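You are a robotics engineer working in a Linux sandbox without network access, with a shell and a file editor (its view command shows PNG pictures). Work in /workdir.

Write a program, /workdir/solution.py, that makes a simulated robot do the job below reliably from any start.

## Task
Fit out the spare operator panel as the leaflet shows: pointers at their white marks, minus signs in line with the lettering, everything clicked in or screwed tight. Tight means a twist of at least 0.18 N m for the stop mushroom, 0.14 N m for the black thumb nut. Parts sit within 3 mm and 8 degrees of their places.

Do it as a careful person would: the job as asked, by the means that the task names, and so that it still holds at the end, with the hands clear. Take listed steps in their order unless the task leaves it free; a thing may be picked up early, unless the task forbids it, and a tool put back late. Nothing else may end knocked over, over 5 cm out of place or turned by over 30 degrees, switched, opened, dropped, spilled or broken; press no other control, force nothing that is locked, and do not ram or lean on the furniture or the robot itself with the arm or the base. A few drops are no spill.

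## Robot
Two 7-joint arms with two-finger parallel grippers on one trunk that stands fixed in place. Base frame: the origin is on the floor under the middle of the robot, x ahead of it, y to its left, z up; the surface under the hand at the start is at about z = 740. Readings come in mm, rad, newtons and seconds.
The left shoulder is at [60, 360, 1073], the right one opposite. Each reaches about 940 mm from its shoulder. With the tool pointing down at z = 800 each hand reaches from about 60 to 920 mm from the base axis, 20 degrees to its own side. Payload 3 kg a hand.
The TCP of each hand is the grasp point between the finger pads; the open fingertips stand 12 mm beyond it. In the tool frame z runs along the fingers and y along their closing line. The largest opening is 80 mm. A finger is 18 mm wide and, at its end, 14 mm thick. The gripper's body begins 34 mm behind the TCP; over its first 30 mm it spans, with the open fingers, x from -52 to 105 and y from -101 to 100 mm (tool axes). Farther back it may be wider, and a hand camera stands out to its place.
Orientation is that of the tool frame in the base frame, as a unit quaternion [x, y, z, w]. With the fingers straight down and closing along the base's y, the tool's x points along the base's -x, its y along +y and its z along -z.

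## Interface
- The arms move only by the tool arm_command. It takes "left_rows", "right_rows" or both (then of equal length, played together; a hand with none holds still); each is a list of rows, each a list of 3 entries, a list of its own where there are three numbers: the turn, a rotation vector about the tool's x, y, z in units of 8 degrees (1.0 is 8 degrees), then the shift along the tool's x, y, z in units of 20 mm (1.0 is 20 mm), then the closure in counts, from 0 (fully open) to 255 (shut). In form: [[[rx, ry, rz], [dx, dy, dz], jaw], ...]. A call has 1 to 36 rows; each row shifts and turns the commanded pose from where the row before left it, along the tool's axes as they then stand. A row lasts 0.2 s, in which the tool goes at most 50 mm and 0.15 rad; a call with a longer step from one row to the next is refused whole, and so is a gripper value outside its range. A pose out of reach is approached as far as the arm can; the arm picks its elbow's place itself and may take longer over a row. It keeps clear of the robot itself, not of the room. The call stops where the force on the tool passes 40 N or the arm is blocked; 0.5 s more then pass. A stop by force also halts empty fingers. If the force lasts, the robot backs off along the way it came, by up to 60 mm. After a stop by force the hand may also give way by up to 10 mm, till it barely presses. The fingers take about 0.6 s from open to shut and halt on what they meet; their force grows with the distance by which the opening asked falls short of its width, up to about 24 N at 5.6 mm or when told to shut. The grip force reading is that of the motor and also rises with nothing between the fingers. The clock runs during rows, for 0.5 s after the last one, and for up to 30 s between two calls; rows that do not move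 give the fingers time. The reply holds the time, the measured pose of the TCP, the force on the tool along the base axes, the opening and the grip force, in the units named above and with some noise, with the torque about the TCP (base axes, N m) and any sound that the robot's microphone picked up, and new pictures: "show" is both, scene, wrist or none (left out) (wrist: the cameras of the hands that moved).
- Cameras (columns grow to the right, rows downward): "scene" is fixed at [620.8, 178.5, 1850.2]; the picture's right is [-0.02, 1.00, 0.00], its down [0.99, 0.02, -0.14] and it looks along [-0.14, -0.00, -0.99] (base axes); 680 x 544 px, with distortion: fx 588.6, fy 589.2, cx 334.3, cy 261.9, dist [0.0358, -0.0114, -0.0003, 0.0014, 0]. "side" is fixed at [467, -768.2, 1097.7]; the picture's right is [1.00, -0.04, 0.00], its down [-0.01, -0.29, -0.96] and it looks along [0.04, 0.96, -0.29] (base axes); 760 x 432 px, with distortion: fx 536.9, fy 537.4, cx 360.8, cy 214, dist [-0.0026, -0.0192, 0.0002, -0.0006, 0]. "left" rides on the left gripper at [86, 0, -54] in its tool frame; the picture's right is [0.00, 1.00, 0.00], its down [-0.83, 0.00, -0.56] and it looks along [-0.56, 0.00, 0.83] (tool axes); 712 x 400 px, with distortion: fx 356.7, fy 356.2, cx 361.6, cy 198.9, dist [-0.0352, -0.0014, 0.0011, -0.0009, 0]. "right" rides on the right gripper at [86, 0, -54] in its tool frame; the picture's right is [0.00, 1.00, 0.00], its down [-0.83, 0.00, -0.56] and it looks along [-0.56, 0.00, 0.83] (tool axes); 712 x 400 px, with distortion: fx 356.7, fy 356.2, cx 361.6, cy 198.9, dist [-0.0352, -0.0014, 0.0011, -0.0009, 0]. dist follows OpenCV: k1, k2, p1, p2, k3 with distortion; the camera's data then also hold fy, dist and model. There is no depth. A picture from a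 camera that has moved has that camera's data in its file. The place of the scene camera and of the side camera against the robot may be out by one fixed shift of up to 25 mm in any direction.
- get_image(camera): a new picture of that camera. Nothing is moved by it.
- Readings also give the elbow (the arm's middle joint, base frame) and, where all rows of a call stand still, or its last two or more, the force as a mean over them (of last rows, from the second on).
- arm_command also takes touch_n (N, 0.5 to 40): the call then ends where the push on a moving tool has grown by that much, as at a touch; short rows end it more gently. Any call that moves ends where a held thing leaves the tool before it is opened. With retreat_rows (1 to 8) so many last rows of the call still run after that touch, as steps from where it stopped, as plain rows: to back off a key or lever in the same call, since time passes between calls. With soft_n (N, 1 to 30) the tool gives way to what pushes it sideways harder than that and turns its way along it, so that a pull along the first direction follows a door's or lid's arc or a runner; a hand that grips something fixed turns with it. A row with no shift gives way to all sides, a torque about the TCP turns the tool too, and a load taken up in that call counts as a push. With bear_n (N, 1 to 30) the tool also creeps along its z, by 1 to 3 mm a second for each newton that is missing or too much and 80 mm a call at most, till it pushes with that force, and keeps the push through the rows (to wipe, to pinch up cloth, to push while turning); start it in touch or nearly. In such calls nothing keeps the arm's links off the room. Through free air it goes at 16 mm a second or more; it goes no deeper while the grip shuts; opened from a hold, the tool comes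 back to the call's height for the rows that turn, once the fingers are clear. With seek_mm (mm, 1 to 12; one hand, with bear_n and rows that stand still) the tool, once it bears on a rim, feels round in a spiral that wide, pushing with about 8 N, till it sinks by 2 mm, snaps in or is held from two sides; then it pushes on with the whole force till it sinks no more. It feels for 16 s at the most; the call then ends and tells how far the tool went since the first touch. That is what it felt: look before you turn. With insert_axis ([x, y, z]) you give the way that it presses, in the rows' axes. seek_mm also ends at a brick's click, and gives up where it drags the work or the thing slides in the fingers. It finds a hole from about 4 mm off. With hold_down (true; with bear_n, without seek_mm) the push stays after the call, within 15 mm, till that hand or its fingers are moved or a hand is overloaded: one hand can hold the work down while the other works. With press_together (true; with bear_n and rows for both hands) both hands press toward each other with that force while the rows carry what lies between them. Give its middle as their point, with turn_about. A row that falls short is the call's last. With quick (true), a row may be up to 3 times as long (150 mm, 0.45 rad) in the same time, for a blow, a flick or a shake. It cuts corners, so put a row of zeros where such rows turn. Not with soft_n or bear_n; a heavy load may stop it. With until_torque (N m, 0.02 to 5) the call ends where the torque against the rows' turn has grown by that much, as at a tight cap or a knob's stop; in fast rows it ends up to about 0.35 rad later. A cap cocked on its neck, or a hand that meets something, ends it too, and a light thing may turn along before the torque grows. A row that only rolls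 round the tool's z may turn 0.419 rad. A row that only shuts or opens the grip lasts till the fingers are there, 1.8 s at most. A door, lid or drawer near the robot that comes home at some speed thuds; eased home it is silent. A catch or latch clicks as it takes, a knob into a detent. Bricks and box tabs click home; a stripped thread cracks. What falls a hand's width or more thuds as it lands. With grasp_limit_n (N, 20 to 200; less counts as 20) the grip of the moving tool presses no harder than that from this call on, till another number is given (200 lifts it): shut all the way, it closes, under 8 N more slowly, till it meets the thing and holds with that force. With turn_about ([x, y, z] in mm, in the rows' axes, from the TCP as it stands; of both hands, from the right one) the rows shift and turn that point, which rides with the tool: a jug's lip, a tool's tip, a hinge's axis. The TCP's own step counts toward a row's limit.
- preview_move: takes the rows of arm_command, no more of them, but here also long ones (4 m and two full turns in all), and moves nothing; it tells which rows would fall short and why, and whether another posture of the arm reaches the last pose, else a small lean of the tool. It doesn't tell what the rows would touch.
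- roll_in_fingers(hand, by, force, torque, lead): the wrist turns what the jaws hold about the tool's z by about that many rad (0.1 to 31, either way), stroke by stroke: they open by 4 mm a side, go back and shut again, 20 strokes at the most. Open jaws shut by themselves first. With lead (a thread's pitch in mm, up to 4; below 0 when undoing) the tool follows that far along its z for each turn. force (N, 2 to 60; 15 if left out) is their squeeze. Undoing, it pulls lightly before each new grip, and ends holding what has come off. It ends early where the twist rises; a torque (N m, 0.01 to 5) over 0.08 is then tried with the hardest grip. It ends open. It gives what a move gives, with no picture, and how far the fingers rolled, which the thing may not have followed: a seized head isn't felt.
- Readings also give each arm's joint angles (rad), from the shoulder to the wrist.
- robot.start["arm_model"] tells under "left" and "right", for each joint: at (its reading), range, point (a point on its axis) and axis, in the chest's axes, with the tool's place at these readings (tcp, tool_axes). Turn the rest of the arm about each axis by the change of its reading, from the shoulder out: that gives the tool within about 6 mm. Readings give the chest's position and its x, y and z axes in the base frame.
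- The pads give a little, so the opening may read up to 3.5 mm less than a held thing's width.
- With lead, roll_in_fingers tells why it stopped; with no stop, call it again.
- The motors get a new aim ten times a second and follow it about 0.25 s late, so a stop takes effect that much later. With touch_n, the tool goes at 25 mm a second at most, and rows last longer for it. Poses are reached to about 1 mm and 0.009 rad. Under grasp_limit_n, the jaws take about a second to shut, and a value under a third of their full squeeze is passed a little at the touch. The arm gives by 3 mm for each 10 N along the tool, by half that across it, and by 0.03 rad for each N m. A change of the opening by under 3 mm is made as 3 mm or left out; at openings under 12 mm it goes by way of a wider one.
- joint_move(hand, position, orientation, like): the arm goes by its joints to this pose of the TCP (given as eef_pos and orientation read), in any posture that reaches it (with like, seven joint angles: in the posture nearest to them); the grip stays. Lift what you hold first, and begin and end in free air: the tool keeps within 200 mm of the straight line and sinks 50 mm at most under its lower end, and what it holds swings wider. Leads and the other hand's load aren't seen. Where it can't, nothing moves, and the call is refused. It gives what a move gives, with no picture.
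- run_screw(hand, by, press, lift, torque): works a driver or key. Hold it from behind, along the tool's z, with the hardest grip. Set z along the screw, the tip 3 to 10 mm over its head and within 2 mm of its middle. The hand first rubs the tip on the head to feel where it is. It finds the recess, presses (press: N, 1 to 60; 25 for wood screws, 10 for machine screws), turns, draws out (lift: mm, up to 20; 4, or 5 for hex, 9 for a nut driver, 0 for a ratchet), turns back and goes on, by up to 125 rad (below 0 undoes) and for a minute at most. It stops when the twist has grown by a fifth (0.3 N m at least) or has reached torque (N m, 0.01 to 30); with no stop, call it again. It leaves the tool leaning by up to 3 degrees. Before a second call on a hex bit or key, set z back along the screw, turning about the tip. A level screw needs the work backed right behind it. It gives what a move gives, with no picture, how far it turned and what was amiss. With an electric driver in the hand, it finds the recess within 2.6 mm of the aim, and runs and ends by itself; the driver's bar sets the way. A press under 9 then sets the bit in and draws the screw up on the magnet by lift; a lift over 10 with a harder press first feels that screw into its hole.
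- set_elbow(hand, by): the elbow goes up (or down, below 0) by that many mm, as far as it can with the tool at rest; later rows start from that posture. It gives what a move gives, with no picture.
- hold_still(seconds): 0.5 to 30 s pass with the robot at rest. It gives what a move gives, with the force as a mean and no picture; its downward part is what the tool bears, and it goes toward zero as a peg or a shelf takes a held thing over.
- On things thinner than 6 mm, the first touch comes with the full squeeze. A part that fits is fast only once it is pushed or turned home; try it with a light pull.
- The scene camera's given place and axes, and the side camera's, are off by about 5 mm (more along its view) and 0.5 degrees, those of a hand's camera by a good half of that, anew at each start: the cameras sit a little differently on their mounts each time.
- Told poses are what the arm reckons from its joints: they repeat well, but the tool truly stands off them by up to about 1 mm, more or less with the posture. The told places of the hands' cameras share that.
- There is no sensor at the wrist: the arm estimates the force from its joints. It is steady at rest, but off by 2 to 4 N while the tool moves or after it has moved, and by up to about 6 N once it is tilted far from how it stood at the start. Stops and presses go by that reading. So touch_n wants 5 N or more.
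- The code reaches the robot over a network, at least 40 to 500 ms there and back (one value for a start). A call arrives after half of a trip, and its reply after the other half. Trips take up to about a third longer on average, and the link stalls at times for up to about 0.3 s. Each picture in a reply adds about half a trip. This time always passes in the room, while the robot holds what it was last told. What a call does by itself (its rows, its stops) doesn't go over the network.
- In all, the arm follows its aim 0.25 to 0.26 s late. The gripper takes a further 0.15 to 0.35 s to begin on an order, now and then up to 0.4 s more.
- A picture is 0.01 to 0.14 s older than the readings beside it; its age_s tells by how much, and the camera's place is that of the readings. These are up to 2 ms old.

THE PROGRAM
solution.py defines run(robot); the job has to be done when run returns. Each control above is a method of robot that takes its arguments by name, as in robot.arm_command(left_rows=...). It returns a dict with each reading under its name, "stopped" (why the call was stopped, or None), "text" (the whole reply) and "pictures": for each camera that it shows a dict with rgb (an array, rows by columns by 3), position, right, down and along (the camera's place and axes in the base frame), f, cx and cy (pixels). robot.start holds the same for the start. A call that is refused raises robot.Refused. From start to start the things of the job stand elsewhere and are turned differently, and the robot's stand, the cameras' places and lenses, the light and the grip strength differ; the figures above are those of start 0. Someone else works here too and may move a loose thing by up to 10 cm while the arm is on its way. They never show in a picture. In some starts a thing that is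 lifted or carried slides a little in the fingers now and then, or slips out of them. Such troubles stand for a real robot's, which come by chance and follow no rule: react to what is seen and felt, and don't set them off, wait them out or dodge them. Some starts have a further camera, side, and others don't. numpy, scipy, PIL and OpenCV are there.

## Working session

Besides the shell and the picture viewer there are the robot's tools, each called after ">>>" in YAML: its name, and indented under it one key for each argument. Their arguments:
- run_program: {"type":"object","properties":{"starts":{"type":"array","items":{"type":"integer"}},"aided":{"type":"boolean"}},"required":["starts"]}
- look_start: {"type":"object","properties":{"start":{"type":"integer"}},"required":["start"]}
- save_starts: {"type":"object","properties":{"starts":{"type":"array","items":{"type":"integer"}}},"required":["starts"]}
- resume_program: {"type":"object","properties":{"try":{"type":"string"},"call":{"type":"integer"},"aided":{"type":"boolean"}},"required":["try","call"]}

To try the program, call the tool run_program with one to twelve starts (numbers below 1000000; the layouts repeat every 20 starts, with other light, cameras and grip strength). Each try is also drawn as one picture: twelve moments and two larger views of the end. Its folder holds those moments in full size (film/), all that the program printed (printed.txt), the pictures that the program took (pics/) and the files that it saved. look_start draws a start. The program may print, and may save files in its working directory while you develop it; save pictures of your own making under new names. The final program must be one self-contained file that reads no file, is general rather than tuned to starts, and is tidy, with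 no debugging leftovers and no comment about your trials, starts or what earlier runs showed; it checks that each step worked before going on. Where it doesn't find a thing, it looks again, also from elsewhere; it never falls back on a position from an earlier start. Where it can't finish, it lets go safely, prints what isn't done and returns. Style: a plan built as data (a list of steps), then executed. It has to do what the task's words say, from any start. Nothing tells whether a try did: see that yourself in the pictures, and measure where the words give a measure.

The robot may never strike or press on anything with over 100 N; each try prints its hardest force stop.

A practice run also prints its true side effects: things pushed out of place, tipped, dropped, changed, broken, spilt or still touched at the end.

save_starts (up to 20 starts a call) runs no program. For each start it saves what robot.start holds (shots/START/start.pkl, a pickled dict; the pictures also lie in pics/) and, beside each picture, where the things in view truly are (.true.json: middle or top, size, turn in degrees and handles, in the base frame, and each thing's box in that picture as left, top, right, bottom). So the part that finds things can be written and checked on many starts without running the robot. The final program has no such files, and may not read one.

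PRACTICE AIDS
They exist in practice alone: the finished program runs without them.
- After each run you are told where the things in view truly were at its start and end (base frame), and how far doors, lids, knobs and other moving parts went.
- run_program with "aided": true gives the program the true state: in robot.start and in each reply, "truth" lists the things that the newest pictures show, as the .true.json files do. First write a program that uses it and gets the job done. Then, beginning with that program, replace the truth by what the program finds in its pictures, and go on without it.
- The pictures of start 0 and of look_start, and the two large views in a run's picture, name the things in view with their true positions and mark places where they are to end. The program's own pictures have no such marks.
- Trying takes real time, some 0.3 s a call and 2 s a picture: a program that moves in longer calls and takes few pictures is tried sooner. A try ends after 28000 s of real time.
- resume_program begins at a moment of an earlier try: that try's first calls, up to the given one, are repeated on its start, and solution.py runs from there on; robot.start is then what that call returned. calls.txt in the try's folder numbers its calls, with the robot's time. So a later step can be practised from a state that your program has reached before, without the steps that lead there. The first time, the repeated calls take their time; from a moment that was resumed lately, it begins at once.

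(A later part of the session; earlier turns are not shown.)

View /tmp/m.png

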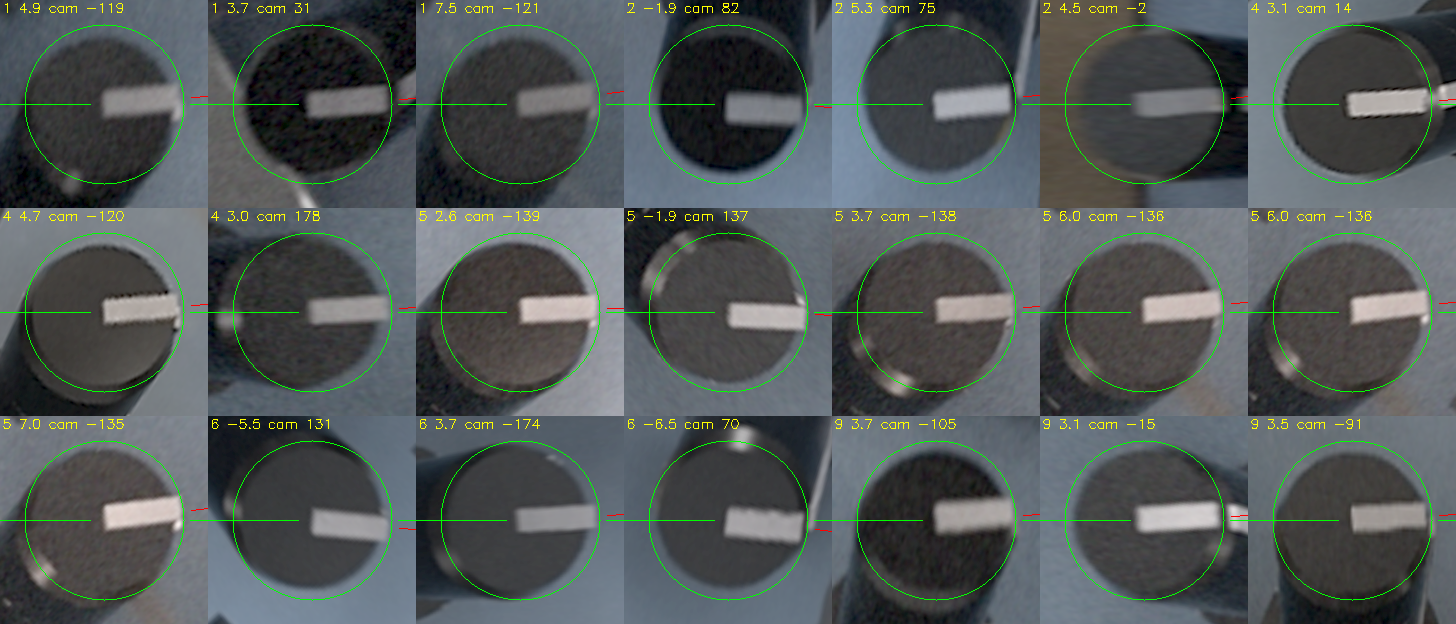

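```bash
cd /workdir/dev; wc -l src/*.py; cat build.sh; cat src/10_head.py src/12_dev.py src/15_data.py src/20_geometry.py src/30_camera.py
```

```text
   16 src/10_head.py
   16 src/12_dev.py
  147 src/15_data.py
   38 src/20_geometry.py
   94 src/30_camera.py
   83 src/35_panel.py
   98 src/40_shapes.py
  197 src/45_find.py
  157 src/60_arm.py
  249 src/65_plan.py
  337 src/70_job.py
 1432 total
#!/bin/bash
# build.sh [extra]: lib.py = all parts; solution.py = lib + extra. build.sh final: without the dev lines
cd /workdir/dev; cat src/*.py > lib.py
if [ "$1" = final ]; then grep -v '# dev$' lib.py > ../solution.py; else cat lib.py $1 > ../solution.py; fi
"""Fit out the operator panel as its leaflet shows.

Lengths are in mm and angles in degrees unless a name says otherwise. A pose is a pair
(position, rotation matrix) in the base frame. Each arm keeps its own measure of the panel,
since each has its own small errors.
"""
from dataclasses import dataclass, replace
from functools import cached_property
from itertools import product

import cv2
import numpy as np
from scipy.ndimage import minimum_filter1d
from scipy.optimize import least_squares
from scipy.spatial.transform import Rotation

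np.set_printoptions(suppress=True, linewidth=200, precision=1)  # dev
def note(*a): print(*a, flush=True)  # dev
def against_truth(arm, part, axes=np.eye(3)):  # dev
    names = {'hand feed wheel': 'hand wheel', 'pointer knob': 'knob', 'white plus keycap': 'plus keycap', 'yellow minus keycap': 'minus keycap'}  # dev
    things = [t for t in getattr(arm, 'truth', None) or [] if names.get(t['name'], t['name'].replace('lamp ', '').replace('push ', '')) == part.name]  # dev
    if not things: return ''  # dev
    o = arm.calibration.origin; o = np.r_[o[:2].round(-1), 786]  # dev
    t = min(things, key=lambda t: np.linalg.norm(np.array(t['centre']) - o - part.middle))  # dev
    yaw = heading(part.R[:, 2]) - 90 if part.tilt > 30 else heading(part.R[:, 0]) - 90 * (part.name == 'knob')  # dev
    return '| true-est %s dyaw %.1f %s' % ((np.array(t['centre']) - o - part.middle) @ axes, wrapped(t['yaw'] - yaw, part.kind.period or 360),  'tilt %d' % t['tilt'])  # dev
KEPT = []  # dev
def keep(tag, arm, view, part):  # dev
    import pickle  # dev
    c = arm.calibration  # dev
    KEPT.append((tag, arm.side, list(view.picture["position"]), view.opening, (c.mount, c.origin, c.yaw, c.grey), part.name, part.p.copy(), part.R.copy(), getattr(arm, 'truth', None), arm.reply["time"]))  # dev
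    pickle.dump(KEPT, open('kept.pkl', 'wb'))  # dev
# ---------------------------------------------------------------- the panel and its parts

ROUGH_PANEL = np.array([630.0, 0.0, 786.0])  # where to look first, in the base frame
TABLE = -46.0
PANEL_HALF = np.array([85.0, 165.0])
FEET_HALF = np.array([62.0, 183.0])
# Holes in the panel's top: x, y, radius or half side, square.
HOLES = ([(-60, y, 11.75, False) for y in (135, 87, 39, -9)] + [(53, y, 8.7, False) for y in (62, 22, -18)]
         + [(x, y, 7.8, True) for x, y in ((67, -112), (37, -142), (37, -82), (7, -112))])
# What stands on it: x, y, radius, height.
POSTS = [(43, 126, 11.5, 20), (-55, -112, 8, 10), (-55, -112, 4, 37)] + [(-1, y, 7, 14) for y in (66, 14, -38)]


def ring(r, z, corner=None, n=32):
    a = (np.arange(n) + 0.5) * 2 * np.pi / n
    c = np.c_[np.cos(a), np.sin(a)]
    xy = c * r if corner is None else np.sign(c) * (r - corner) + c * corner
    return np.c_[xy, np.full(n, z)]


def layer(colour, *profile, corner=None):
    """A convex slice of a part from (radius, height) pairs; with a corner radius it is square."""
    return colour, np.vstack([ring(r, z, corner) for r, z in profile])


def bar(colour, xs, ys, z):
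    return colour, np.array([[x, y, z] for x in xs for y in ys], float)


@dataclass(eq=False)
class Kind:
    """A kind of part, in its own frame: z up from its underside as it is fitted, x along its pointer or dash."""
    colour: str         # the colour that most of it shows
    shape: list         # convex pieces, from the bottom up
    width: float        # across the place where it is gripped
    grip: float         # the TCP's height on it when it is gripped upright
    waist: float        # the height on it at which it is gripped when it lies on its side
    period: int = 0     # it looks the same every so many degrees; 0 if it is round
    square: bool = False
    side: float = 90    # the tilt at which it lies on its side
    lying: bool = False  # that is how it usually lies

    @cached_property
    def points(self):
        return np.vstack([points for _, points in self.shape])

    @cached_property
    def height(self):
        return self.points[:, 2].max()

    @cached_property
    def radius(self):
        return np.hypot(*self.points[:, :2].T).max()


def button(colour):
    return Kind(colour, [layer("black", (9.3, 0), (10.5, 1.2), (10.5, 12)), layer("steel", (15, 12), (15, 13.5)),
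                         layer(colour, (15, 13.5), (15, 21)), layer("steel", (15, 21), (15, 24)),
                         layer("white", (15, 24)), layer(colour, (11.4, 24.1), (11.4, 27))], 30, 26, 18)


def lens(colour):
    return Kind(colour, [layer("black", (6.4, 0), (7.4, 1), (7.4, 11)),
                         layer(colour, (11, 11), (10.6, 23), (7.5, 26.3), (3, 28))], 22, 25, 18, side=94, lying=True)


def keycap(colour, plus):
    long, thin = (-6.7, 6.7), (-1.55, 1.55)
    signs = [bar("dark mark", long, thin, 20.1)] + [bar("dark mark", thin, long, 20.1)] * plus
    return Kind(colour, [layer("black", (6.8, 0), (6.8, 8.5), corner=0.8), layer(colour, (10, 8.5), (10, 20), corner=1.2),
                         *signs], 20, 22, 15, period=90 if plus else 180, square=True)


def disc(colour, radius, height, bore, grip):
    return Kind(colour, [layer(colour, (radius, 0), (radius, height)), layer("hole", (bore, height + 0.1))], 2 * radius, grip, height / 2)


KINDS = {
    **{f"{colour} button": button(colour) for colour in ("green", "red", "white", "blue")},
    **{f"{colour} lens": lens(colour) for colour in ("green", "orange", "red")},
    "knob": Kind("black", [layer("black", (14, 0), (14, 2.5)), layer("black", (10, 2.5), (10, 19)),
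                           bar("light mark", (0, 9.6), (-1, 1), 19.1)], 20, 17, 13, period=360, side=103.6),
    "plus keycap": keycap("white", True),
    "minus keycap": keycap("yellow", False),
    "stop collar": disc("yellow", 27, 10, 12.4, 13.3),
    "scale ring": disc("black", 29, 9, 8.3, 13.3),
    "hand wheel": Kind("white", [layer("steel", (23, 0), (23, 15.9)), layer("white", (23, 16)),
                                 layer("hole", (4.7, 16.1))], 46, 15, 8),
    "stop mushroom": Kind("red", [layer("red", (15.4, 0), (15.4, 15.5)),
                                  layer("red", (19.8, 15.5), (19.8, 23.6), (16, 27.2), (6.8, 29))], 39.6, 27, 20, side=74),
    "thumb nut": Kind("black", [layer("black", (8.5, 0), (8.5, 3)), layer("black", (13, 3), (13, 15)),
                                layer("hole", (4.2, 15.1))], 26, 16.5, 9),
}

# How each colour looks once the panel's grey is taken for white balance: the middle and the spread of
# its brightness against the ground (log), its red less green and its blue less green.
COLOURS = {
    "black": ((-1.0, 0.0, 0.01), (0.6, 0.05, 0.045)),
    "white": ((0.5, 0.025, -0.01), (0.28, 0.04, 0.05)),
    "red": ((-0.1, 0.5, -0.03), (0.35, 0.13, 0.05)),
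    "orange": ((0.1, 0.35, -0.28), (0.3, 0.06, 0.07)),
    "yellow": ((0.25, 0.18, -0.47), (0.3, 0.05, 0.09)),
    "green": ((-0.05, -0.36, -0.27), (0.3, 0.13, 0.09)),
    "blue": ((0.05, -0.15, 0.29), (0.25, 0.07, 0.07)),
}
GROUND_SPREAD = (0.08, 0.03, 0.025)


@dataclass(eq=False)
class Step:
    name: str
    xy: tuple
    mouth: float      # the height of the part's underside where it first meets its hole or post
    seat: float       # and where it is home
    means: str        # "click", "lay" or "screw"
    effort: float = 0  # the push (N) or the twist (N m) to use
    yaw: float = 0
    lead: float = 0   # of its thread
    thread: float = 0  # the height of its underside where its thread takes

    @property
    def home(self):
        return Part(self.name, np.array([*self.xy, self.seat], float), yawed(self.yaw))


# The leaflet's steps 2 to 7, in its order.
PLAN = [
    Step("green lens", (53, 62), 0, -10.3, "click", 21),
    Step("orange lens", (53, 22), 0, -10.3, "click", 21),
    Step("red lens", (53, -18), 0, -10.3, "click", 21),
    Step("green button", (-60, 135), 0, -12, "click", 20),
    Step("red button", (-60, 87), 0, -12, "click", 20),
    Step("white button", (-60, 39), 0, -12, "click", 20),
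    Step("blue button", (-60, -9), 0, -12, "click", 20),
    Step("knob", (-1, 66), 14, 2, "click", 24),
    Step("knob", (-1, 14), 14, 2, "click", 24),
    Step("knob", (-1, -38), 14, 2, "click", 24),
    Step("plus keycap", (67, -112), 0, -8.2, "click", 20),
    Step("plus keycap", (37, -142), 0, -8.2, "click", 20),
    Step("minus keycap", (37, -82), 0, -8.2, "click", 20, yaw=90),
    Step("minus keycap", (7, -112), 0, -8.2, "click", 20, yaw=90),
    Step("scale ring", (-55, -112), 37, 0, "lay"),
    Step("stop collar", (43, 126), 20, 0, "lay"),
    Step("hand wheel", (-55, -112), 37, 9.6, "lay"),
    Step("stop mushroom", (43, 126), 20, 10, "screw", 0.30, lead=1.5, thread=15),
    Step("thumb nut", (-55, -112), 37, 25.6, "screw", 0.24, lead=1.25, thread=33.5),
]

# ---------------------------------------------------------------- geometry

UP = np.array([0.0, 0.0, 1.0])
DOWN = np.diag([-1.0, 1.0, -1.0])


def turn(vector):
    return cv2.Rodrigues(np.radians(np.array(vector, float)))[0]


def turn_of(matrix):
    return np.degrees(Rotation.from_matrix(matrix).as_rotvec())


def yawed(angle):
    return turn([0, 0, angle])


def heading(vector):
    return np.degrees(np.arctan2(vector[1], vector[0]))


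def wrapped(angle, period=360):
    return (angle + period / 2) % period - period / 2


def tool_axes(yaw, pitch=0):
    """Fingers down; a positive pitch swings them away from the camera's side."""
    return yawed(yaw) @ turn([0, -pitch, 0]) @ DOWN


def swing(a, b):
    """The shortest turn that takes direction a to direction b."""
    axis = np.cross(a, b)
    size = np.linalg.norm(axis)
    return axis / max(size, 1e-9) * np.degrees(np.arctan2(size, np.dot(a, b)))


# ---------------------------------------------------------------- hand cameras

CAMERA_AT = np.array([86.0, 0.0, -54.0])
CAMERA_AXES = np.array([[0, 1, 0], [-0.8267, 0, -0.5626], [-0.5626, 0, 0.8267]])


def looking_at(target, distance, yaw, pitch):
    """The tool pose that puts the target in the middle of the hand camera's picture."""
    R = tool_axes(yaw, pitch)
    return target - R @ (CAMERA_AXES[2] * distance + CAMERA_AT), R


@dataclass
class Calibration:
    mount: np.ndarray  # the camera's shift and turn against its told place on the hand
    origin: np.ndarray  # the panel's middle in the base frame, as this arm reckons it
    yaw: float = 0.0
    grey: np.ndarray = None  # the panel's colour to this camera

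    def local(self, p, R):
        return (p - self.origin) @ yawed(self.yaw), yawed(-self.yaw) @ R

    def base(self, p, R):
        return self.origin + yawed(self.yaw) @ p, yawed(self.yaw) @ R


class View:
    """A hand camera's picture, placed in the panel's frame."""

    def __init__(self, picture, opening, calibration):
        self.picture, self.opening, self.grey = picture, opening, calibration.grey
        self.rgb = picture["rgb"]
        self.size = np.array(self.rgb.shape[1::-1])
        u, _, v = np.linalg.svd(np.array([picture[k] for k in ("right", "down", "along")], float))
        eye, axes = calibration.local(np.array(picture["position"], float), (u @ v).T)
        self.tool_R = axes @ CAMERA_AXES
        self.tool_p = eye - self.tool_R @ CAMERA_AT
        self.eye = eye + self.tool_R @ calibration.mount[:3]
        self.axes = turn(calibration.mount[3:]) @ axes.T
        self.K = np.array([[picture["f"], 0, picture["cx"]], [0, picture["fy"], picture["cy"]], [0, 0, 1]])
        self.dist = np.array(picture["dist"], float)

    def scale(self, p):
        """Pixels to the mm at a point."""
        return self.K[0, 0] / max((p - self.eye) @ self.axes[2], 50)

    def project(self, points):
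        q = (np.asarray(points, float) - self.eye) @ self.axes.T
        x, y = (np.clip(q[..., i] / np.maximum(q[..., 2], 1.0), -20, 20) for i in (0, 1))
        k1, k2, p1, p2, k3 = self.dist
        r2 = np.minimum(x * x + y * y, 2.0)
        gain = 1 + r2 * (k1 + r2 * (k2 + r2 * k3))
        x, y = x * gain + 2 * p1 * x * y + p2 * (r2 + 2 * x * x), y * gain + p1 * (r2 + 2 * y * y) + 2 * p2 * x * y
        return np.stack([self.K[0, 0] * x + self.K[0, 2], self.K[1, 1] * y + self.K[1, 2]], -1)

    def on_level(self, pixels, z):
        pixels = np.asarray(pixels, float)
        flat = cv2.undistortPoints(pixels.reshape(-1, 1, 2), self.K, self.dist).reshape(pixels.shape)
        rays = flat @ self.axes[:2] + self.axes[2]
        return self.eye + rays * ((z - self.eye[2]) / np.minimum(rays[..., 2], -1e-3))[..., None]

    def sample(self, image, points):
        return cv2.remap(image, self.project(points).astype(np.float32), None, cv2.INTER_LINEAR)

    @cached_property
    def tones(self):
        """The picture with its dark tones spread out, for finding edges."""
        return cv2.GaussianBlur(np.sqrt(self.rgb.astype(np.float32) + 4), (0, 0), 0.7)

    def cover(self, solids, margin=0):
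        """The pixels that these convex solids, each given by its corners, cover."""
        mask = np.zeros(self.rgb.shape[:2], np.uint8)
        for corners in solids:
            ahead = (corners - self.eye) @ self.axes[2] > 20
            if ahead.sum() > 2:
                cv2.fillConvexPoly(mask, cv2.convexHull(self.project(corners[ahead]).round().astype(np.int32)), 1)
        return cv2.dilate(mask, np.ones((2 * margin + 1,) * 2)) > 0

    @cached_property
    def hidden(self):
        """The pixels that the fingers cover."""
        y = self.opening / 2
        pad = [(y - 0.5, y + 15, -6.5), (y - 0.5, y + 15, 12.5)]
        shank = [(y + 8, y + 16, -6), (y + 15, y + 28, -22), (y + 15, y + 28, -36)]
        return self.cover([np.array([[x, side * y, z] for *ys, z in piece for y in ys for x in (-10, 10)])
                           @ self.tool_R.T + self.tool_p for side in (1, -1) for piece in (pad, shank)], 2)

    def shows(self, points, margin=5):
        pixels = self.project(points).round().astype(int)
        inside = ((pixels >= margin) & (pixels < self.size - margin)).all(-1)
        pixels = np.clip(pixels, 0, self.size - 1)
        return inside & ~self.hidden[pixels[..., 1], pixels[..., 0]]
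```

```bash
cd /workdir/dev; cat src/35_panel.py src/40_shapes.py
```

```text
# ---------------------------------------------------------------- the panel

def hole_distance(u, v, hole):
    """How far a point of the panel's top lies outside the hole's edge."""
    du, dv, (size, square) = u - hole[0], v - hole[1], hole[2:]
    return (np.maximum(abs(du), abs(dv)) if square else np.hypot(du, dv)) - size


def find_panel(view):
    """Match the pattern of the panel's holes anywhere in the picture: score, middle, yaw."""
    step, span = 2, 300
    u, v = np.meshgrid(np.arange(-90, 90, step), np.arange(-170, 170, step), indexing="ij")
    pattern = np.zeros(u.shape, np.float32)
    for hole in HOLES:
        d = hole_distance(u, v, hole)
        inside, around = d < 0, (d > 1) & (d < 6)
        pattern += (inside / inside.sum() - around / around.sum()) / len(HOLES)
    value = view.rgb.max(2)
    dark = np.clip((1 - value / (cv2.medianBlur(value, 61) + 4.0)) / 0.6, 0, 1).astype(np.float32)
    u, v = np.meshgrid(np.arange(-90 - span, 90 + span, step), np.arange(-170 - span, 170 + span, step), indexing="ij")
    middle, matches = view.on_level(view.size / 2, 0), []
    for yaw in range(-30, 31, 3):
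        flat = view.sample(dark, np.stack([u, v, 0 * u], -1) @ yawed(yaw).T + middle)
        _, score, _, (j, i) = cv2.minMaxLoc(cv2.matchTemplate(flat, pattern, cv2.TM_CCORR))
        matches.append((score, middle + yawed(yaw) @ [i * step - span, j * step - span, 0], yaw))
    return max(matches, key=lambda match: match[0])


def hole_pixel(view, hole, middle, yaw, reach):
    """The pixel of a hole's middle, from where the top turns dark; None if its edge isn't clean."""
    u, v, size, square = hole
    if square:
        normals = np.repeat([[1, 0], [0, 1], [-1, 0], [0, -1]], 9, 0)
        rim = normals * size + normals[:, ::-1] * np.tile(np.linspace(-4, 4, 9), 4)[:, None]
    else:
        normals = ring(1, 0)[:, :2]
        rim = normals * size
    steps = np.arange(reach, -reach, -0.1)
    grey, centre = view.rgb.mean(2).astype(np.float32), np.array([u, v], float)
    design = np.c_[normals, np.ones(len(normals))]
    for _ in range(3):
        points = (centre + rim[:, None] + normals[:, None] * steps[:, None]) @ yawed(yaw).T[:2] + middle
        if not view.shows(points).all():
            return None
        profiles = view.sample(grey, points)
        edges = steps[(profiles < 0.72 * np.median(profiles[:, :10])).argmax(1)]
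        good = np.ones(len(edges), bool)
        for limit in (2.0, 1.0, 0.5, 0.5):
            solution = np.linalg.lstsq(design[good], edges[good], rcond=None)[0]
            good = abs(edges - design @ solution) < limit
        centre += solution[:2]
    if good.mean() < 0.85 or abs(solution[2]) > 0.8:
        return None
    return view.project(centre @ yawed(yaw).T[:2] + middle)


def calibrate(views, rough):
    """Fit the camera's mount and the panel's pose to the holes in the views: calibration and misfit."""
    def calibration(x):
        return Calibration(x[:6], rough.origin + yawed(rough.yaw) @ x[6:9], rough.yaw + x[9])

    def placed(x):
        return [View(view.picture, view.opening, calibration(x)) for view in views]

    def misfits(x, sightings):
        cameras = placed(x)
        errors = [cameras[k].on_level(pixel, 0)[:2] - hole[:2] for k, hole, pixel in sightings]
        return np.r_[np.ravel(errors), x[:3] * 0.1, x[3:6] * 0.5]

    x, guesses = np.zeros(10), [find_panel(view)[1:] for view in placed(np.zeros(10))]
    for reach in (6, 3.5):
        sightings = [(k, hole, hole_pixel(view, hole, *guesses[k], reach))
                     for k, view in enumerate(placed(x)) for hole in HOLES]
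        sightings = [sighting for sighting in sightings if sighting[2] is not None]
        if len(sightings) < 4 * len(views):
            return rough, np.inf
        x = least_squares(misfits, x, args=(sightings,), loss="soft_l1", f_scale=0.3).x
        guesses = [(np.zeros(3), 0)] * len(views)
    top, result = np.mgrid[-80:81:4, -160:161:4, 0:1][..., 0].T, calibration(x)
    result.grey = np.median(np.vstack([view.sample(view.rgb, top)[view.shows(top)] for view in placed(x)]), 0)
    return result, np.median(abs(misfits(x, sightings)))


# ---------------------------------------------------------------- parts in pictures

def faces(view, shape, p, R):
    """A shape's convex pieces from far to near: colour, outline in space, outline in the picture."""
    level = (view.eye - p) @ R[:, 2]
    pieces = []
    for colour, points in sorted(shape, key=lambda piece: -max(piece[1][0, 2] - level, level - piece[1][-1, 2], 0)):
        points = points @ R.T + p
        if points[:, 2].max() > 0.6 or not over_panel(p) or p[2] < -20:  # else it is sunk in its hole
            pixels = view.project(points)
            hull = cv2.convexHull(pixels.astype(np.float32), returnPoints=False)[:, 0]
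            pieces.append((colour, points[hull], pixels[hull]))
    return pieces


def paint(pieces, values, margin, zoom=1):
    """Draw the pieces, each with its value: the drawing and the pixel of its top left corner."""
    pixels = np.vstack([piece[2] for piece in pieces])
    corner = np.floor(pixels.min(0)).astype(int) - margin
    size = np.minimum(np.ceil(pixels.max(0)).astype(int) - corner + margin + 1, 500)
    drawing = np.zeros(size[::-1] * zoom, np.uint8)
    for (_, _, outline), value in zip(pieces, values):
        fixed_point = np.round(((outline - corner + 0.5) * zoom - 0.5) * 16).astype(np.int32)
        cv2.fillConvexPoly(drawing, fixed_point, value, cv2.LINE_8, 4)
    return drawing, corner


def model_edges(view, shape, p, R):
    """Points on the edges that a part at this pose would show: places, normals in the picture, weights."""
    pieces, zoom = faces(view, shape, p, R), 3
    drawing, corner = paint(pieces, range(1, len(pieces) + 1), 4, zoom)
    colours = np.array(["ground"] + [piece[0] for piece in pieces])

    def piece_at(pixels):
        k = np.clip(np.round((pixels - corner + 0.5) * zoom - 0.5).astype(int), 0, np.array(drawing.shape[::-1]) - 1)
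        return drawing[k[:, 1], k[:, 0]]

    edges = []
    for number, (colour, points, pixels) in enumerate(pieces, 1):
        loop = np.c_[points, pixels][np.r_[:len(points), 0]]
        way = np.r_[0, np.cumsum(np.linalg.norm(np.diff(loop[:, 3:], axis=0), axis=1))] + 1e-9
        before, at, after = (np.stack([np.interp((np.arange(1, way[-1], 2.5) + d) % way[-1], way, a) for a in loop.T], -1)
                             for d in (-1, 0, 1))
        normals = (after - before)[:, [4, 3]] * [1, -1]
        normals /= np.linalg.norm(normals, axis=1, keepdims=True) + 1e-9
        inner, outer = piece_at(at[:, 3:] - 0.8 * normals), piece_at(at[:, 3:] + 0.8 * normals)
        shown = (inner == number) & (outer < number) & (colours[outer] != colour) & view.shows(at[:, :3])
        edges.append(np.c_[at[:, :3], normals, np.where(outer == 0, 1.0, 0.6)][shown])
    edges = np.vstack(edges)
    return edges[:, :3], edges[:, 3:5], edges[:, 5]


def nearest_edges(view, pixels, normals, reach):
    """How far along each normal the picture's likeliest edge lies, and how strong it is."""
    t = np.arange(-reach - 1, reach + 1.01, 0.5)
    lines = (pixels[:, None] + normals[:, None] * t[:, None]).astype(np.float32)
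    aside = (normals[:, None, ::-1] * [1, -1]).astype(np.float32)
    tones = sum(cv2.remap(view.tones, lines + k * aside, None, cv2.INTER_LINEAR, borderMode=cv2.BORDER_REPLICATE)
                for k in (-1, 0, 1)) / 3
    slope = np.linalg.norm(tones[:, 2:] - tones[:, :-2], axis=2)
    left, here, right, t = slope[:, :-2], slope[:, 1:-1], slope[:, 2:], t[2:-2]
    merit = (here >= np.maximum(left, right)) * np.minimum(here, 1 + 0.3 * here) * np.exp(-(t / reach) ** 2)
    best = np.arange(len(merit)), merit.argmax(1)
    fine = 0.25 * (left - right)[best] / np.minimum((left - 2 * here + right)[best], -1e-6)
    return np.clip(t[best[1]] + fine, -reach, reach), np.where(merit[best] > 0, here[best], 0)


def fit_edges(views, kind, p, R, leeway, reaches=(6, 4, 3, 2, 2, 1.5, 1.5)):
    """Move a part's pose onto the edges in the views: the pose and the share of its edges found.

    Each row of leeway is a shift and a turn about the part's middle by which the pose may well be off.
    """
    middle, leeway = np.array([0, 0, kind.height / 2]), np.array(leeway, float)
    centre, x, found = p + R @ middle, np.zeros(len(leeway)), 0.0
    for reach in reaches:
        rows, targets, hits = [np.eye(len(x))], [-x], []
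        for view in views:
            points, normals, weights = model_edges(view, kind.shape, p, R)
            if len(points) < 10:
                continue
            pixels = view.project(points)
            offsets, strengths = nearest_edges(view, pixels, normals, reach)
            moved = points + 0.01 * (leeway[:, None, :3] + np.cross(np.radians(leeway[:, None, 3:]), points - p - R @ middle))
            weights = weights * np.clip(strengths / 0.6, 0, 1) / (1 + (offsets / (0.35 * reach)) ** 2)
            rows.append(((view.project(moved) - pixels) * normals).sum(2).T / 0.01 * weights[:, None])
            targets.append(offsets * weights)
            hits.append((abs(offsets) < 1) & (strengths > 0.25))
        if not hits:
            return p, R, 0.0
        step = np.linalg.lstsq(np.vstack(rows), np.concatenate(targets), rcond=None)[0]
        x, R, found = x + step, turn(step @ leeway[:, 3:]) @ R, np.concatenate(hits).mean()
        p = centre + x @ leeway[:, :3] - R @ middle
    return p, R, found


ON_LEVEL = [[8, 0, 0, 0, 0, 0], [0, 8, 0, 0, 0, 0], [0, 0, 0, 0, 0, 20]]
```

```bash
cd /workdir/dev; cat src/45_find.py src/60_arm.py
```

```text
# ---------------------------------------------------------------- finding parts

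@dataclass(eq=False)
class Part:
    name: str
    p: np.ndarray
    R: np.ndarray
    score: float = 0.0  # how much of a picture it explains, in mm2
    match: float = 0.0  # how well its colours agree with the picture, up to 1
    apart: bool = True  # it shows whole, with bare ground around it

    @property
    def kind(self):
        return KINDS[self.name]

    @property
    def middle(self):
        return self.p + self.R[:, 2] * self.kind.height / 2

    @property
    def points(self):
        return self.kind.points @ self.R.T + self.p

    @property
    def level(self):
        return 0.0 if over_panel(self.middle) else TABLE

    @property
    def tilt(self):
        return np.degrees(np.arccos(np.clip(self.R[2, 2], -1, 1)))


def box(half, low, high):
    return np.array(list(product((-half[0], half[0]), (-half[1], half[1]), (low, high))), float)


def over_panel(p, margin=0):
    return (abs(p[..., :2]) < PANEL_HALF + margin).all(-1)


def resting(name, xy, R, level):
    """The part in this attitude with its middle over xy, set down on the level."""
    kind = KINDS[name]
    return Part(name, np.r_[xy - R[:2, 2] * kind.height / 2, level - (kind.points @ R[2]).min()], R)


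def attitudes(kind, unusual, step=15):
    """The ways in which a part may lie, each with how readily it is believed."""
    def turned(tilt, period):
        return [yawed(yaw) @ turn([0, tilt, 0]) for yaw in range(0, period or 1, step)]

    upright = [(R, 0.9 if kind.lying else 1) for R in turned(0, kind.period)]
    lying = [(R, 1 if kind.lying else 0.9) for R in turned(kind.side, 360)]
    over = [(R, 0.9) for R in turned(180, 90 * kind.square)]
    if not unusual:
        return lying + upright if kind.lying else upright
    return upright if kind.width > 50 else upright + lying + over


def colour_features(rgb, ground):
    brightest = rgb.max(-1) + 0.25
    return np.stack([np.log((rgb.mean(-1) + 0.1) / (ground.mean(-1) + 0.1)),
                     (rgb[..., 0] - rgb[..., 1]) / brightest, (rgb[..., 2] - rgb[..., 1]) / brightest], -1)


def likeness(differences, spread):
    return -4.5 * np.log1p(((differences / spread) ** 2).sum(-1) / 6) - np.log(spread).sum()


def table_coloured(rgb):
    red, green, blue = (rgb[..., i] + 0.01 for i in range(3))
    return (blue > 1.05 * red) & (blue < 1.6 * red) & (blue > 1.01 * green) & (green > 0.55) & (green < 2.6)


class Scene:
    """A view read as colours: for each pixel, how much likelier each part colour is than the bare ground."""

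    def __init__(self, view, fitted=(), heed=None):
        """The panel's holes and posts and the fitted parts are ignored, except at the place to heed."""
        self.view = view
        rgb = cv2.GaussianBlur(view.rgb.astype(np.float32), (0, 0), 0.6) / view.grey.astype(np.float32)
        self.rgb = rgb
        self.scale = view.scale(view.on_level(view.size / 2, TABLE))
        self.top = view.cover([box(PANEL_HALF - 3, 0, 0)])
        panel = view.cover([box(PANEL_HALF + 1, TABLE, 0), box(FEET_HALF, TABLE, TABLE + 4)], 1)
        known = ([np.vstack([ring(r + 1, 0), ring(r + 1, z)]) + [x, y, 0] for x, y, r, z in POSTS]
                 + [ring(r + 1, 0, 1 if square else None) + [x, y, 0] for x, y, r, square in HOLES])
        known = [solid for solid in known + [part.points for part in fitted]
                 if heed is None or np.hypot(*(solid.mean(0)[:2] - heed)) > 5]
        self.ignored = view.hidden | (panel & ~self.top) | view.cover(known, 1)
        ground = np.where(self.top[..., None], self.usual(rgb, self.top), self.usual(rgb, ~panel))
        self.foreign = ~self.ignored & ~self.top & ~table_coloured(ground)
        features = colour_features(rgb, ground)
        off_ground = features - colour_features(ground, ground)
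        off_ground[..., 0] /= np.where(off_ground[..., 0] < 0, 2, 1)  # shadows
        odds = {colour: likeness(features - middle, spread) for colour, (middle, spread) in COLOURS.items()}
        odds["ground"] = likeness(off_ground, GROUND_SPREAD)
        best = np.max(list(odds.values()), 0)
        agreement = {colour: np.exp((odds[colour] - best) / 2).astype(np.float32) for colour in odds}
        agreement["black"] = np.maximum(agreement["black"], 0.7 * agreement["white"] * self.glare())
        heeded = ~self.ignored & ~self.foreign
        self.evidence = {colour: (agreement[colour] - agreement["ground"]) * heeded for colour in COLOURS}
        self.bare = heeded & (agreement["ground"] > 0.5)
        shade = np.log(rgb.max(2) + 0.3)
        relief = (shade - cv2.GaussianBlur(shade, (0, 0), 2.5 * self.scale)) / 0.2
        for mark, sign, weight in (("light mark", 1, 12), ("dark mark", -1, 4)):  # small, but they tell much
            self.evidence[mark] = np.float32(weight * (np.clip(sign * relief, 0, 1) - 0.5) * heeded)

    def glare(self):
        """Where the camera's lamp is mirrored by level faces, so that black looks pale."""
        spot = ring(0.25 * (self.view.eye[2] - TABLE), TABLE) + self.view.eye * [1, 1, 0]
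        return self.view.cover([spot])

    def usual(self, rgb, where):
        """The ground's colour about each pixel, judged from the given pixels."""
        where = where & ~self.ignored
        if where.sum() < 500:
            return np.ones_like(rgb)
        filled = np.where(where[..., None], rgb, np.median(rgb[where][::7], 0))
        small = np.clip(filled[2::4, 2::4] * 60, 0, 255).astype(np.uint8)
        smooth = cv2.medianBlur(small, int(self.scale * 15) * 2 + 1).astype(np.float32) / 60
        return cv2.resize(cv2.GaussianBlur(smooth, (0, 0), 2), rgb.shape[1::-1])

    def placed(self, part, reach):
        """The part shifted on its level by up to reach to where it explains most, with its score."""
        view, scale = self.view, self.view.scale(part.middle)
        pieces, names = faces(view, part.kind.shape, part.p, part.R), [None, *self.evidence, "hole", "steel"]
        drawing, corner = paint(pieces, [names.index(piece[0]) for piece in pieces], int(5 * scale) + 1)
        slack = int(reach * scale)
        size = np.array(drawing.shape[::-1]) + 2 * slack

        def window(image):
            return cv2.warpAffine(image, np.c_[np.eye(2), slack - corner], size.tolist(), flags=cv2.INTER_NEAREST)

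        sums = {colour: cv2.matchTemplate(window(self.evidence[colour]), np.float32(drawing == names.index(colour)), cv2.TM_CCORR)
                for colour in {piece[0] for piece in pieces} & set(self.evidence)}
        _, best, _, (j, i) = cv2.minMaxLoc(sum(sums.values()))
        agreeing = sum(sums[colour][i, j] for colour in sums if colour in COLOURS)
        under = np.s_[i:i + drawing.shape[0], j:j + drawing.shape[1]]
        body = (drawing > 0) & (drawing < names.index("hole"))
        heeded, bare = (window(np.uint8(mask))[under] > 0 for mask in (~self.ignored, self.bare))
        near, far = (cv2.dilate(np.uint8(drawing > 0), np.ones((int(d * scale) * 2 + 1,) * 2)) > 0 for d in (2, 5))
        around = far & ~near
        apart = bare[around].sum() > max(0.65 * heeded[around].sum(), 0.3 * around.sum()) and heeded[body].mean() > 0.65
        shift = view.on_level(view.project(part.middle) + [j - slack, i - slack], part.middle[2]) - part.middle
        score = best / scale ** 2 * heeded[far].mean() ** 2
        return Part(part.name, part.p + shift, part.R, score, agreeing / max(heeded[body].sum(), 1), apart)

    def lacks(self, part):
        """Whether the part's place is in plain view and the part isn't there."""
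        pixels = self.view.project(part.points[::5]).round().astype(int)
        plain = self.view.shows(part.points, 10).all() and not self.ignored[pixels[:, 1], pixels[:, 0]].any()
        return plain and self.placed(part, 3).match < 0.2

    def spots(self, kind):
        """Pixels about which enough of the kind's colour shows."""
        size = int(kind.width * self.scale) | 1
        share = cv2.GaussianBlur(cv2.blur(np.maximum(self.evidence[kind.colour], 0), (size, size)), (0, 0), size / 8)
        peaks = np.argwhere((share > 0.13) & (share == cv2.dilate(share, np.ones((size, size)))))
        return peaks[np.argsort(-share[tuple(peaks.T)])][:12, ::-1]

    def find(self, names, unusual=(), near=None, within=np.inf):
        """The parts of these names that the view shows; those named in unusual may lie any way up."""
        found = []
        for name in names:
            kind = KINDS[name]
            for pixel in self.spots(kind):
                for level in (TABLE, 0) if name in unusual or near is not None else (TABLE,):
                    xy = self.view.on_level(pixel, level + min(kind.height, kind.width) * 0.6)[:2]
                    if over_panel(xy) != (level == 0) or (near is not None and np.hypot(*(xy - near[:2])) > within):
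                        continue
                    tries = [(self.placed(resting(name, xy, R, level), 10), belief)
                             for R, belief in attitudes(kind, name in unusual)]
                    part, belief = max(tries, key=lambda t: t[0].score * t[1])
                    if part.R[2, 2] < 0.9 or kind.period:
                        part = max((self.placed(resting(name, part.middle[:2], yawed(yaw) @ part.R, level), 2)
                                    for yaw in range(-9, 10, 3)), key=lambda part: part.score)
                    part.score *= belief
                    if part.match > 0.35 and part.apart:
                        found.append(part)
        return distinct(found)


def overlap(a, b):
    return np.hypot(*(a.middle - b.middle)[:2]) < 0.4 * (a.kind.width + b.kind.width)


def distinct(parts, wanted=None):
    """The best of the parts, none on top of another; with wanted, no more of a name than that list holds."""
    kept = []
    for part in sorted(parts, key=lambda part: -part.score * part.match):
        surplus = wanted is not None and sum(other.name == part.name for other in kept) >= wanted.count(part.name)
        if not surplus and not any(overlap(part, other) for other in kept):
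            kept.append(part)
    return kept


# ---------------------------------------------------------------- the arms

RESTING = np.array([0.2, 0.0, 0.0, 2.1, 0.0, 1.0, 0.0])


class Trouble(Exception):
    """Something didn't work out."""


class Chain:
    """An arm's joints, to tell ahead which poses it reaches and with how much to spare."""

    def __init__(self, model, chest, calibration):
        self.at, self.limits = np.array(model["at"], float), np.array(model["range"], float)
        self.points, axes = calibration.local(np.add(model["point"], chest), np.transpose(model["axis"]))
        self.tcp, self.tool = calibration.local(np.add(model["tcp"], chest), np.transpose(model["tool_axes"]))
        self.axes = axes.T
        self.limits[3, 0], self.limits[5, 0] = 0.55, -0.35  # short of a straight elbow and a folded wrist

    def forward(self, joints):
        R, shift, axes, points = np.eye(3), np.zeros(3), [], []
        for axis, point, angle in zip(self.axes, self.points, joints - self.at):
            axes.append(R @ axis)
            points.append(R @ point + shift)
            R = R @ cv2.Rodrigues(axis * angle)[0]
            shift = points[-1] - R @ point
        return R @ self.tcp + shift, R @ self.tool, np.array(axes), np.array(points)

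    def solve(self, p, R):
        """The joint angles for a pose, elbow up, and the least margin (rad) to a joint's end."""
        joints, (low, high) = RESTING.copy(), self.limits.T
        joints[6] = np.radians(heading((self.forward(joints)[1].T @ R)[:, 0])) * np.sign(self.axes[6] @ self.tool[:, 2])
        for _ in range(25):
            at, axes_now, axes, points = self.forward(joints)
            error = np.r_[(p - at) / 300, cv2.Rodrigues(R @ axes_now.T)[0][:, 0]]
            jacobian = np.c_[np.cross(axes, at - points) / 300, axes].T
            pull = -0.3 * joints * [0, 0, 1, 0, 0.3, 0, 0]
            step = pull + jacobian.T @ np.linalg.solve(jacobian @ jacobian.T + 0.002 * np.eye(6), error - jacobian @ pull)
            joints += step / max(1, abs(step).max() / 0.5)
            joints[:6] = np.clip(joints, low, high)[:6]
            if abs(error).max() < 0.003:
                break
        joints[6] = wrapped(joints[6] - self.limits[6].mean(), 2 * np.pi) + self.limits[6].mean()
        margin = np.minimum(joints - low, high - joints).min()
        return joints, margin if abs(error).max() < 0.01 else -1.0

    def roll_between(self, start, end):
        """How far the tool rolls about its own z when the joints go straight from start to end."""
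        axes = [self.forward(joints)[1] for joints in np.linspace(start, end, 8)]
        return sum(turn_of(a.T @ b)[2] for a, b in zip(axes, axes[1:]))


class Arm:
    def __init__(self, robot, side):
        self.robot, self.side, self.sign = robot, side, 1 if side == "left" else -1
        self.jaw, self.reply, self.clicks = 0, robot.start, 0
        self.hold, self.grip = None, 0  # the held part in the tool's frame, and the opening on it
        self.troubled = []              # poses at which something went wrong
        self.adopt(Calibration(np.zeros(6), ROUGH_PANEL))

    def adopt(self, calibration):
        self.calibration = calibration
        self.chain = Chain(self.robot.start["arm_model"][self.side], self.robot.start["chest position"], calibration)
        self.read(self.reply)

    def read(self, reply):
        self.reply = reply
        p, quaternion, self.force, self.joints = (np.array(reply[f"{self.side}_{name}"], float) for name in
                                                  ("eef_pos", "orientation", "contact_force", "joint angles"))
        self.p, self.R = self.calibration.local(p, Rotation.from_quat(quaternion).as_matrix())
        self.opening = reply[f"{self.side}_width"]
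        self.clicks += "snap" in reply["text"]
        if "heard" in reply["text"]: note("   ", [l for l in reply["text"].splitlines() if "heard" in l])  # dev

    @property
    def held(self):
        return Part(self.hold.name, self.p + self.R @ self.hold.p, self.R @ self.hold.R)

    def bearing(self, p):
        return heading(p - self.chain.points[0])

    def margin(self, p, R):
        return self.chain.solve(p, R)[1]

    def strain(self, p, R):
        """A cost for how hard the pose and the space above it are to reach, and for trouble met near it."""
        margin = self.margin(p, R)
        margin = min(margin, self.margin(p + 100 * UP, R)) if margin > 0.05 else margin
        troubles = sum(np.hypot(*(p - at)[:2]) < 30 and np.trace(axes.T @ R) > 2.9 for at, axes in self.troubled)
        return 0.08 / margin + 3 * troubles if margin > 0.05 else np.inf

    def way(self, p, R, start=None, step=45):
        """The poses of a straight move, rolling the way round that the wrist allows."""
        start = self.p if start is None else start
        tilt = swing(UP, self.R.T @ R[:, 2])
        roll = heading((turn(tilt).T @ self.R.T @ R)[:, 0])
        if abs(roll) > 10 or np.linalg.norm(p - start) > 150:
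            needed = self.chain.roll_between(self.joints, self.chain.solve(p, R)[0])
            roll = needed + wrapped(roll - needed)
        count = int(np.ceil(max(np.linalg.norm(p - start) / step, np.hypot(np.linalg.norm(tilt), roll) / 8.2, 1)))
        return [(start + (p - start) * t, self.R @ turn(tilt * t) @ yawed(roll * t)) for t in np.linspace(0, 1, count + 1)]

    def play(self, rows, **options):
        """Run rows; gives why they were stopped, or None."""
        for first in range(0, len(rows), 36):
            self.read(self.robot.arm_command(**{f"{self.side}_rows": rows[first:first + 36]}, **options))
            if self.reply["stopped"]:
                note("   stopped:", self.reply["stopped"][:90], self.p, self.force)  # dev
                break
        if "out of reach" in self.reply["text"]: note("   ", [l for l in self.reply["text"].splitlines() if "out of reach" in l][0][:200], self.joints)  # dev
        return self.reply["stopped"]

    def still(self, rows):
        return [[[0, 0, 0], [0, 0, 0], self.jaw]] * rows

    def move(self, p, R=None, step=45, rest=0, **options):
        poses = self.way(p, self.R if R is None else R, step=step)
        rows = [[(turn_of(a.T @ b) / 8).tolist(), (a.T @ (to - at) / 20).tolist(), self.jaw]
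                for (at, a), (to, b) in zip(poses, poses[1:])]
        return self.play(rows + self.still(rest), **options)

    def repose(self, p, R):
        """Reach a pose by the joints, in the usual posture."""
        position, axes = self.calibration.base(p, R)
        try:
            self.read(self.robot.joint_move(hand=self.side, position=position.tolist(), like=self.chain.solve(p, R)[0].tolist(),
                                            orientation=Rotation.from_matrix(axes).as_quat().tolist()))
            note("   reposed", self.p - p, self.joints)  # dev
        except self.robot.Refused as refusal:
            raise Trouble(f"the {self.side} arm can't get there ({refusal})") from None

    def rise(self, by, **options):
        return self.move(self.p + by * UP, **options)

    def is_at(self, p, R, mm, degrees):
        return np.linalg.norm(p - self.p) < mm and np.linalg.norm(turn_of(self.R.T @ R)) < degrees

    def settle(self, p, R):
        """Go to a pose close by and make up for what the arm falls short."""
        for _ in range(3):
            if not self.is_at(p, R, 0.35, 0.4):
                self.move(p, R, step=25, rest=1)

    def open_to(self, width):
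        """Set the opening that the next rows ask for."""
        self.jaw = int(np.clip(255 * (1 - width / 80), 0, 255))

    def set_fingers(self, width):
        self.open_to(width)
        self.play(self.still(3))

    def look(self):
        reply = self.robot.get_image(camera=self.side)
        self.truth = reply.get("truth")  # dev
        return View(reply["pictures"][self.side], self.opening, self.calibration)
```

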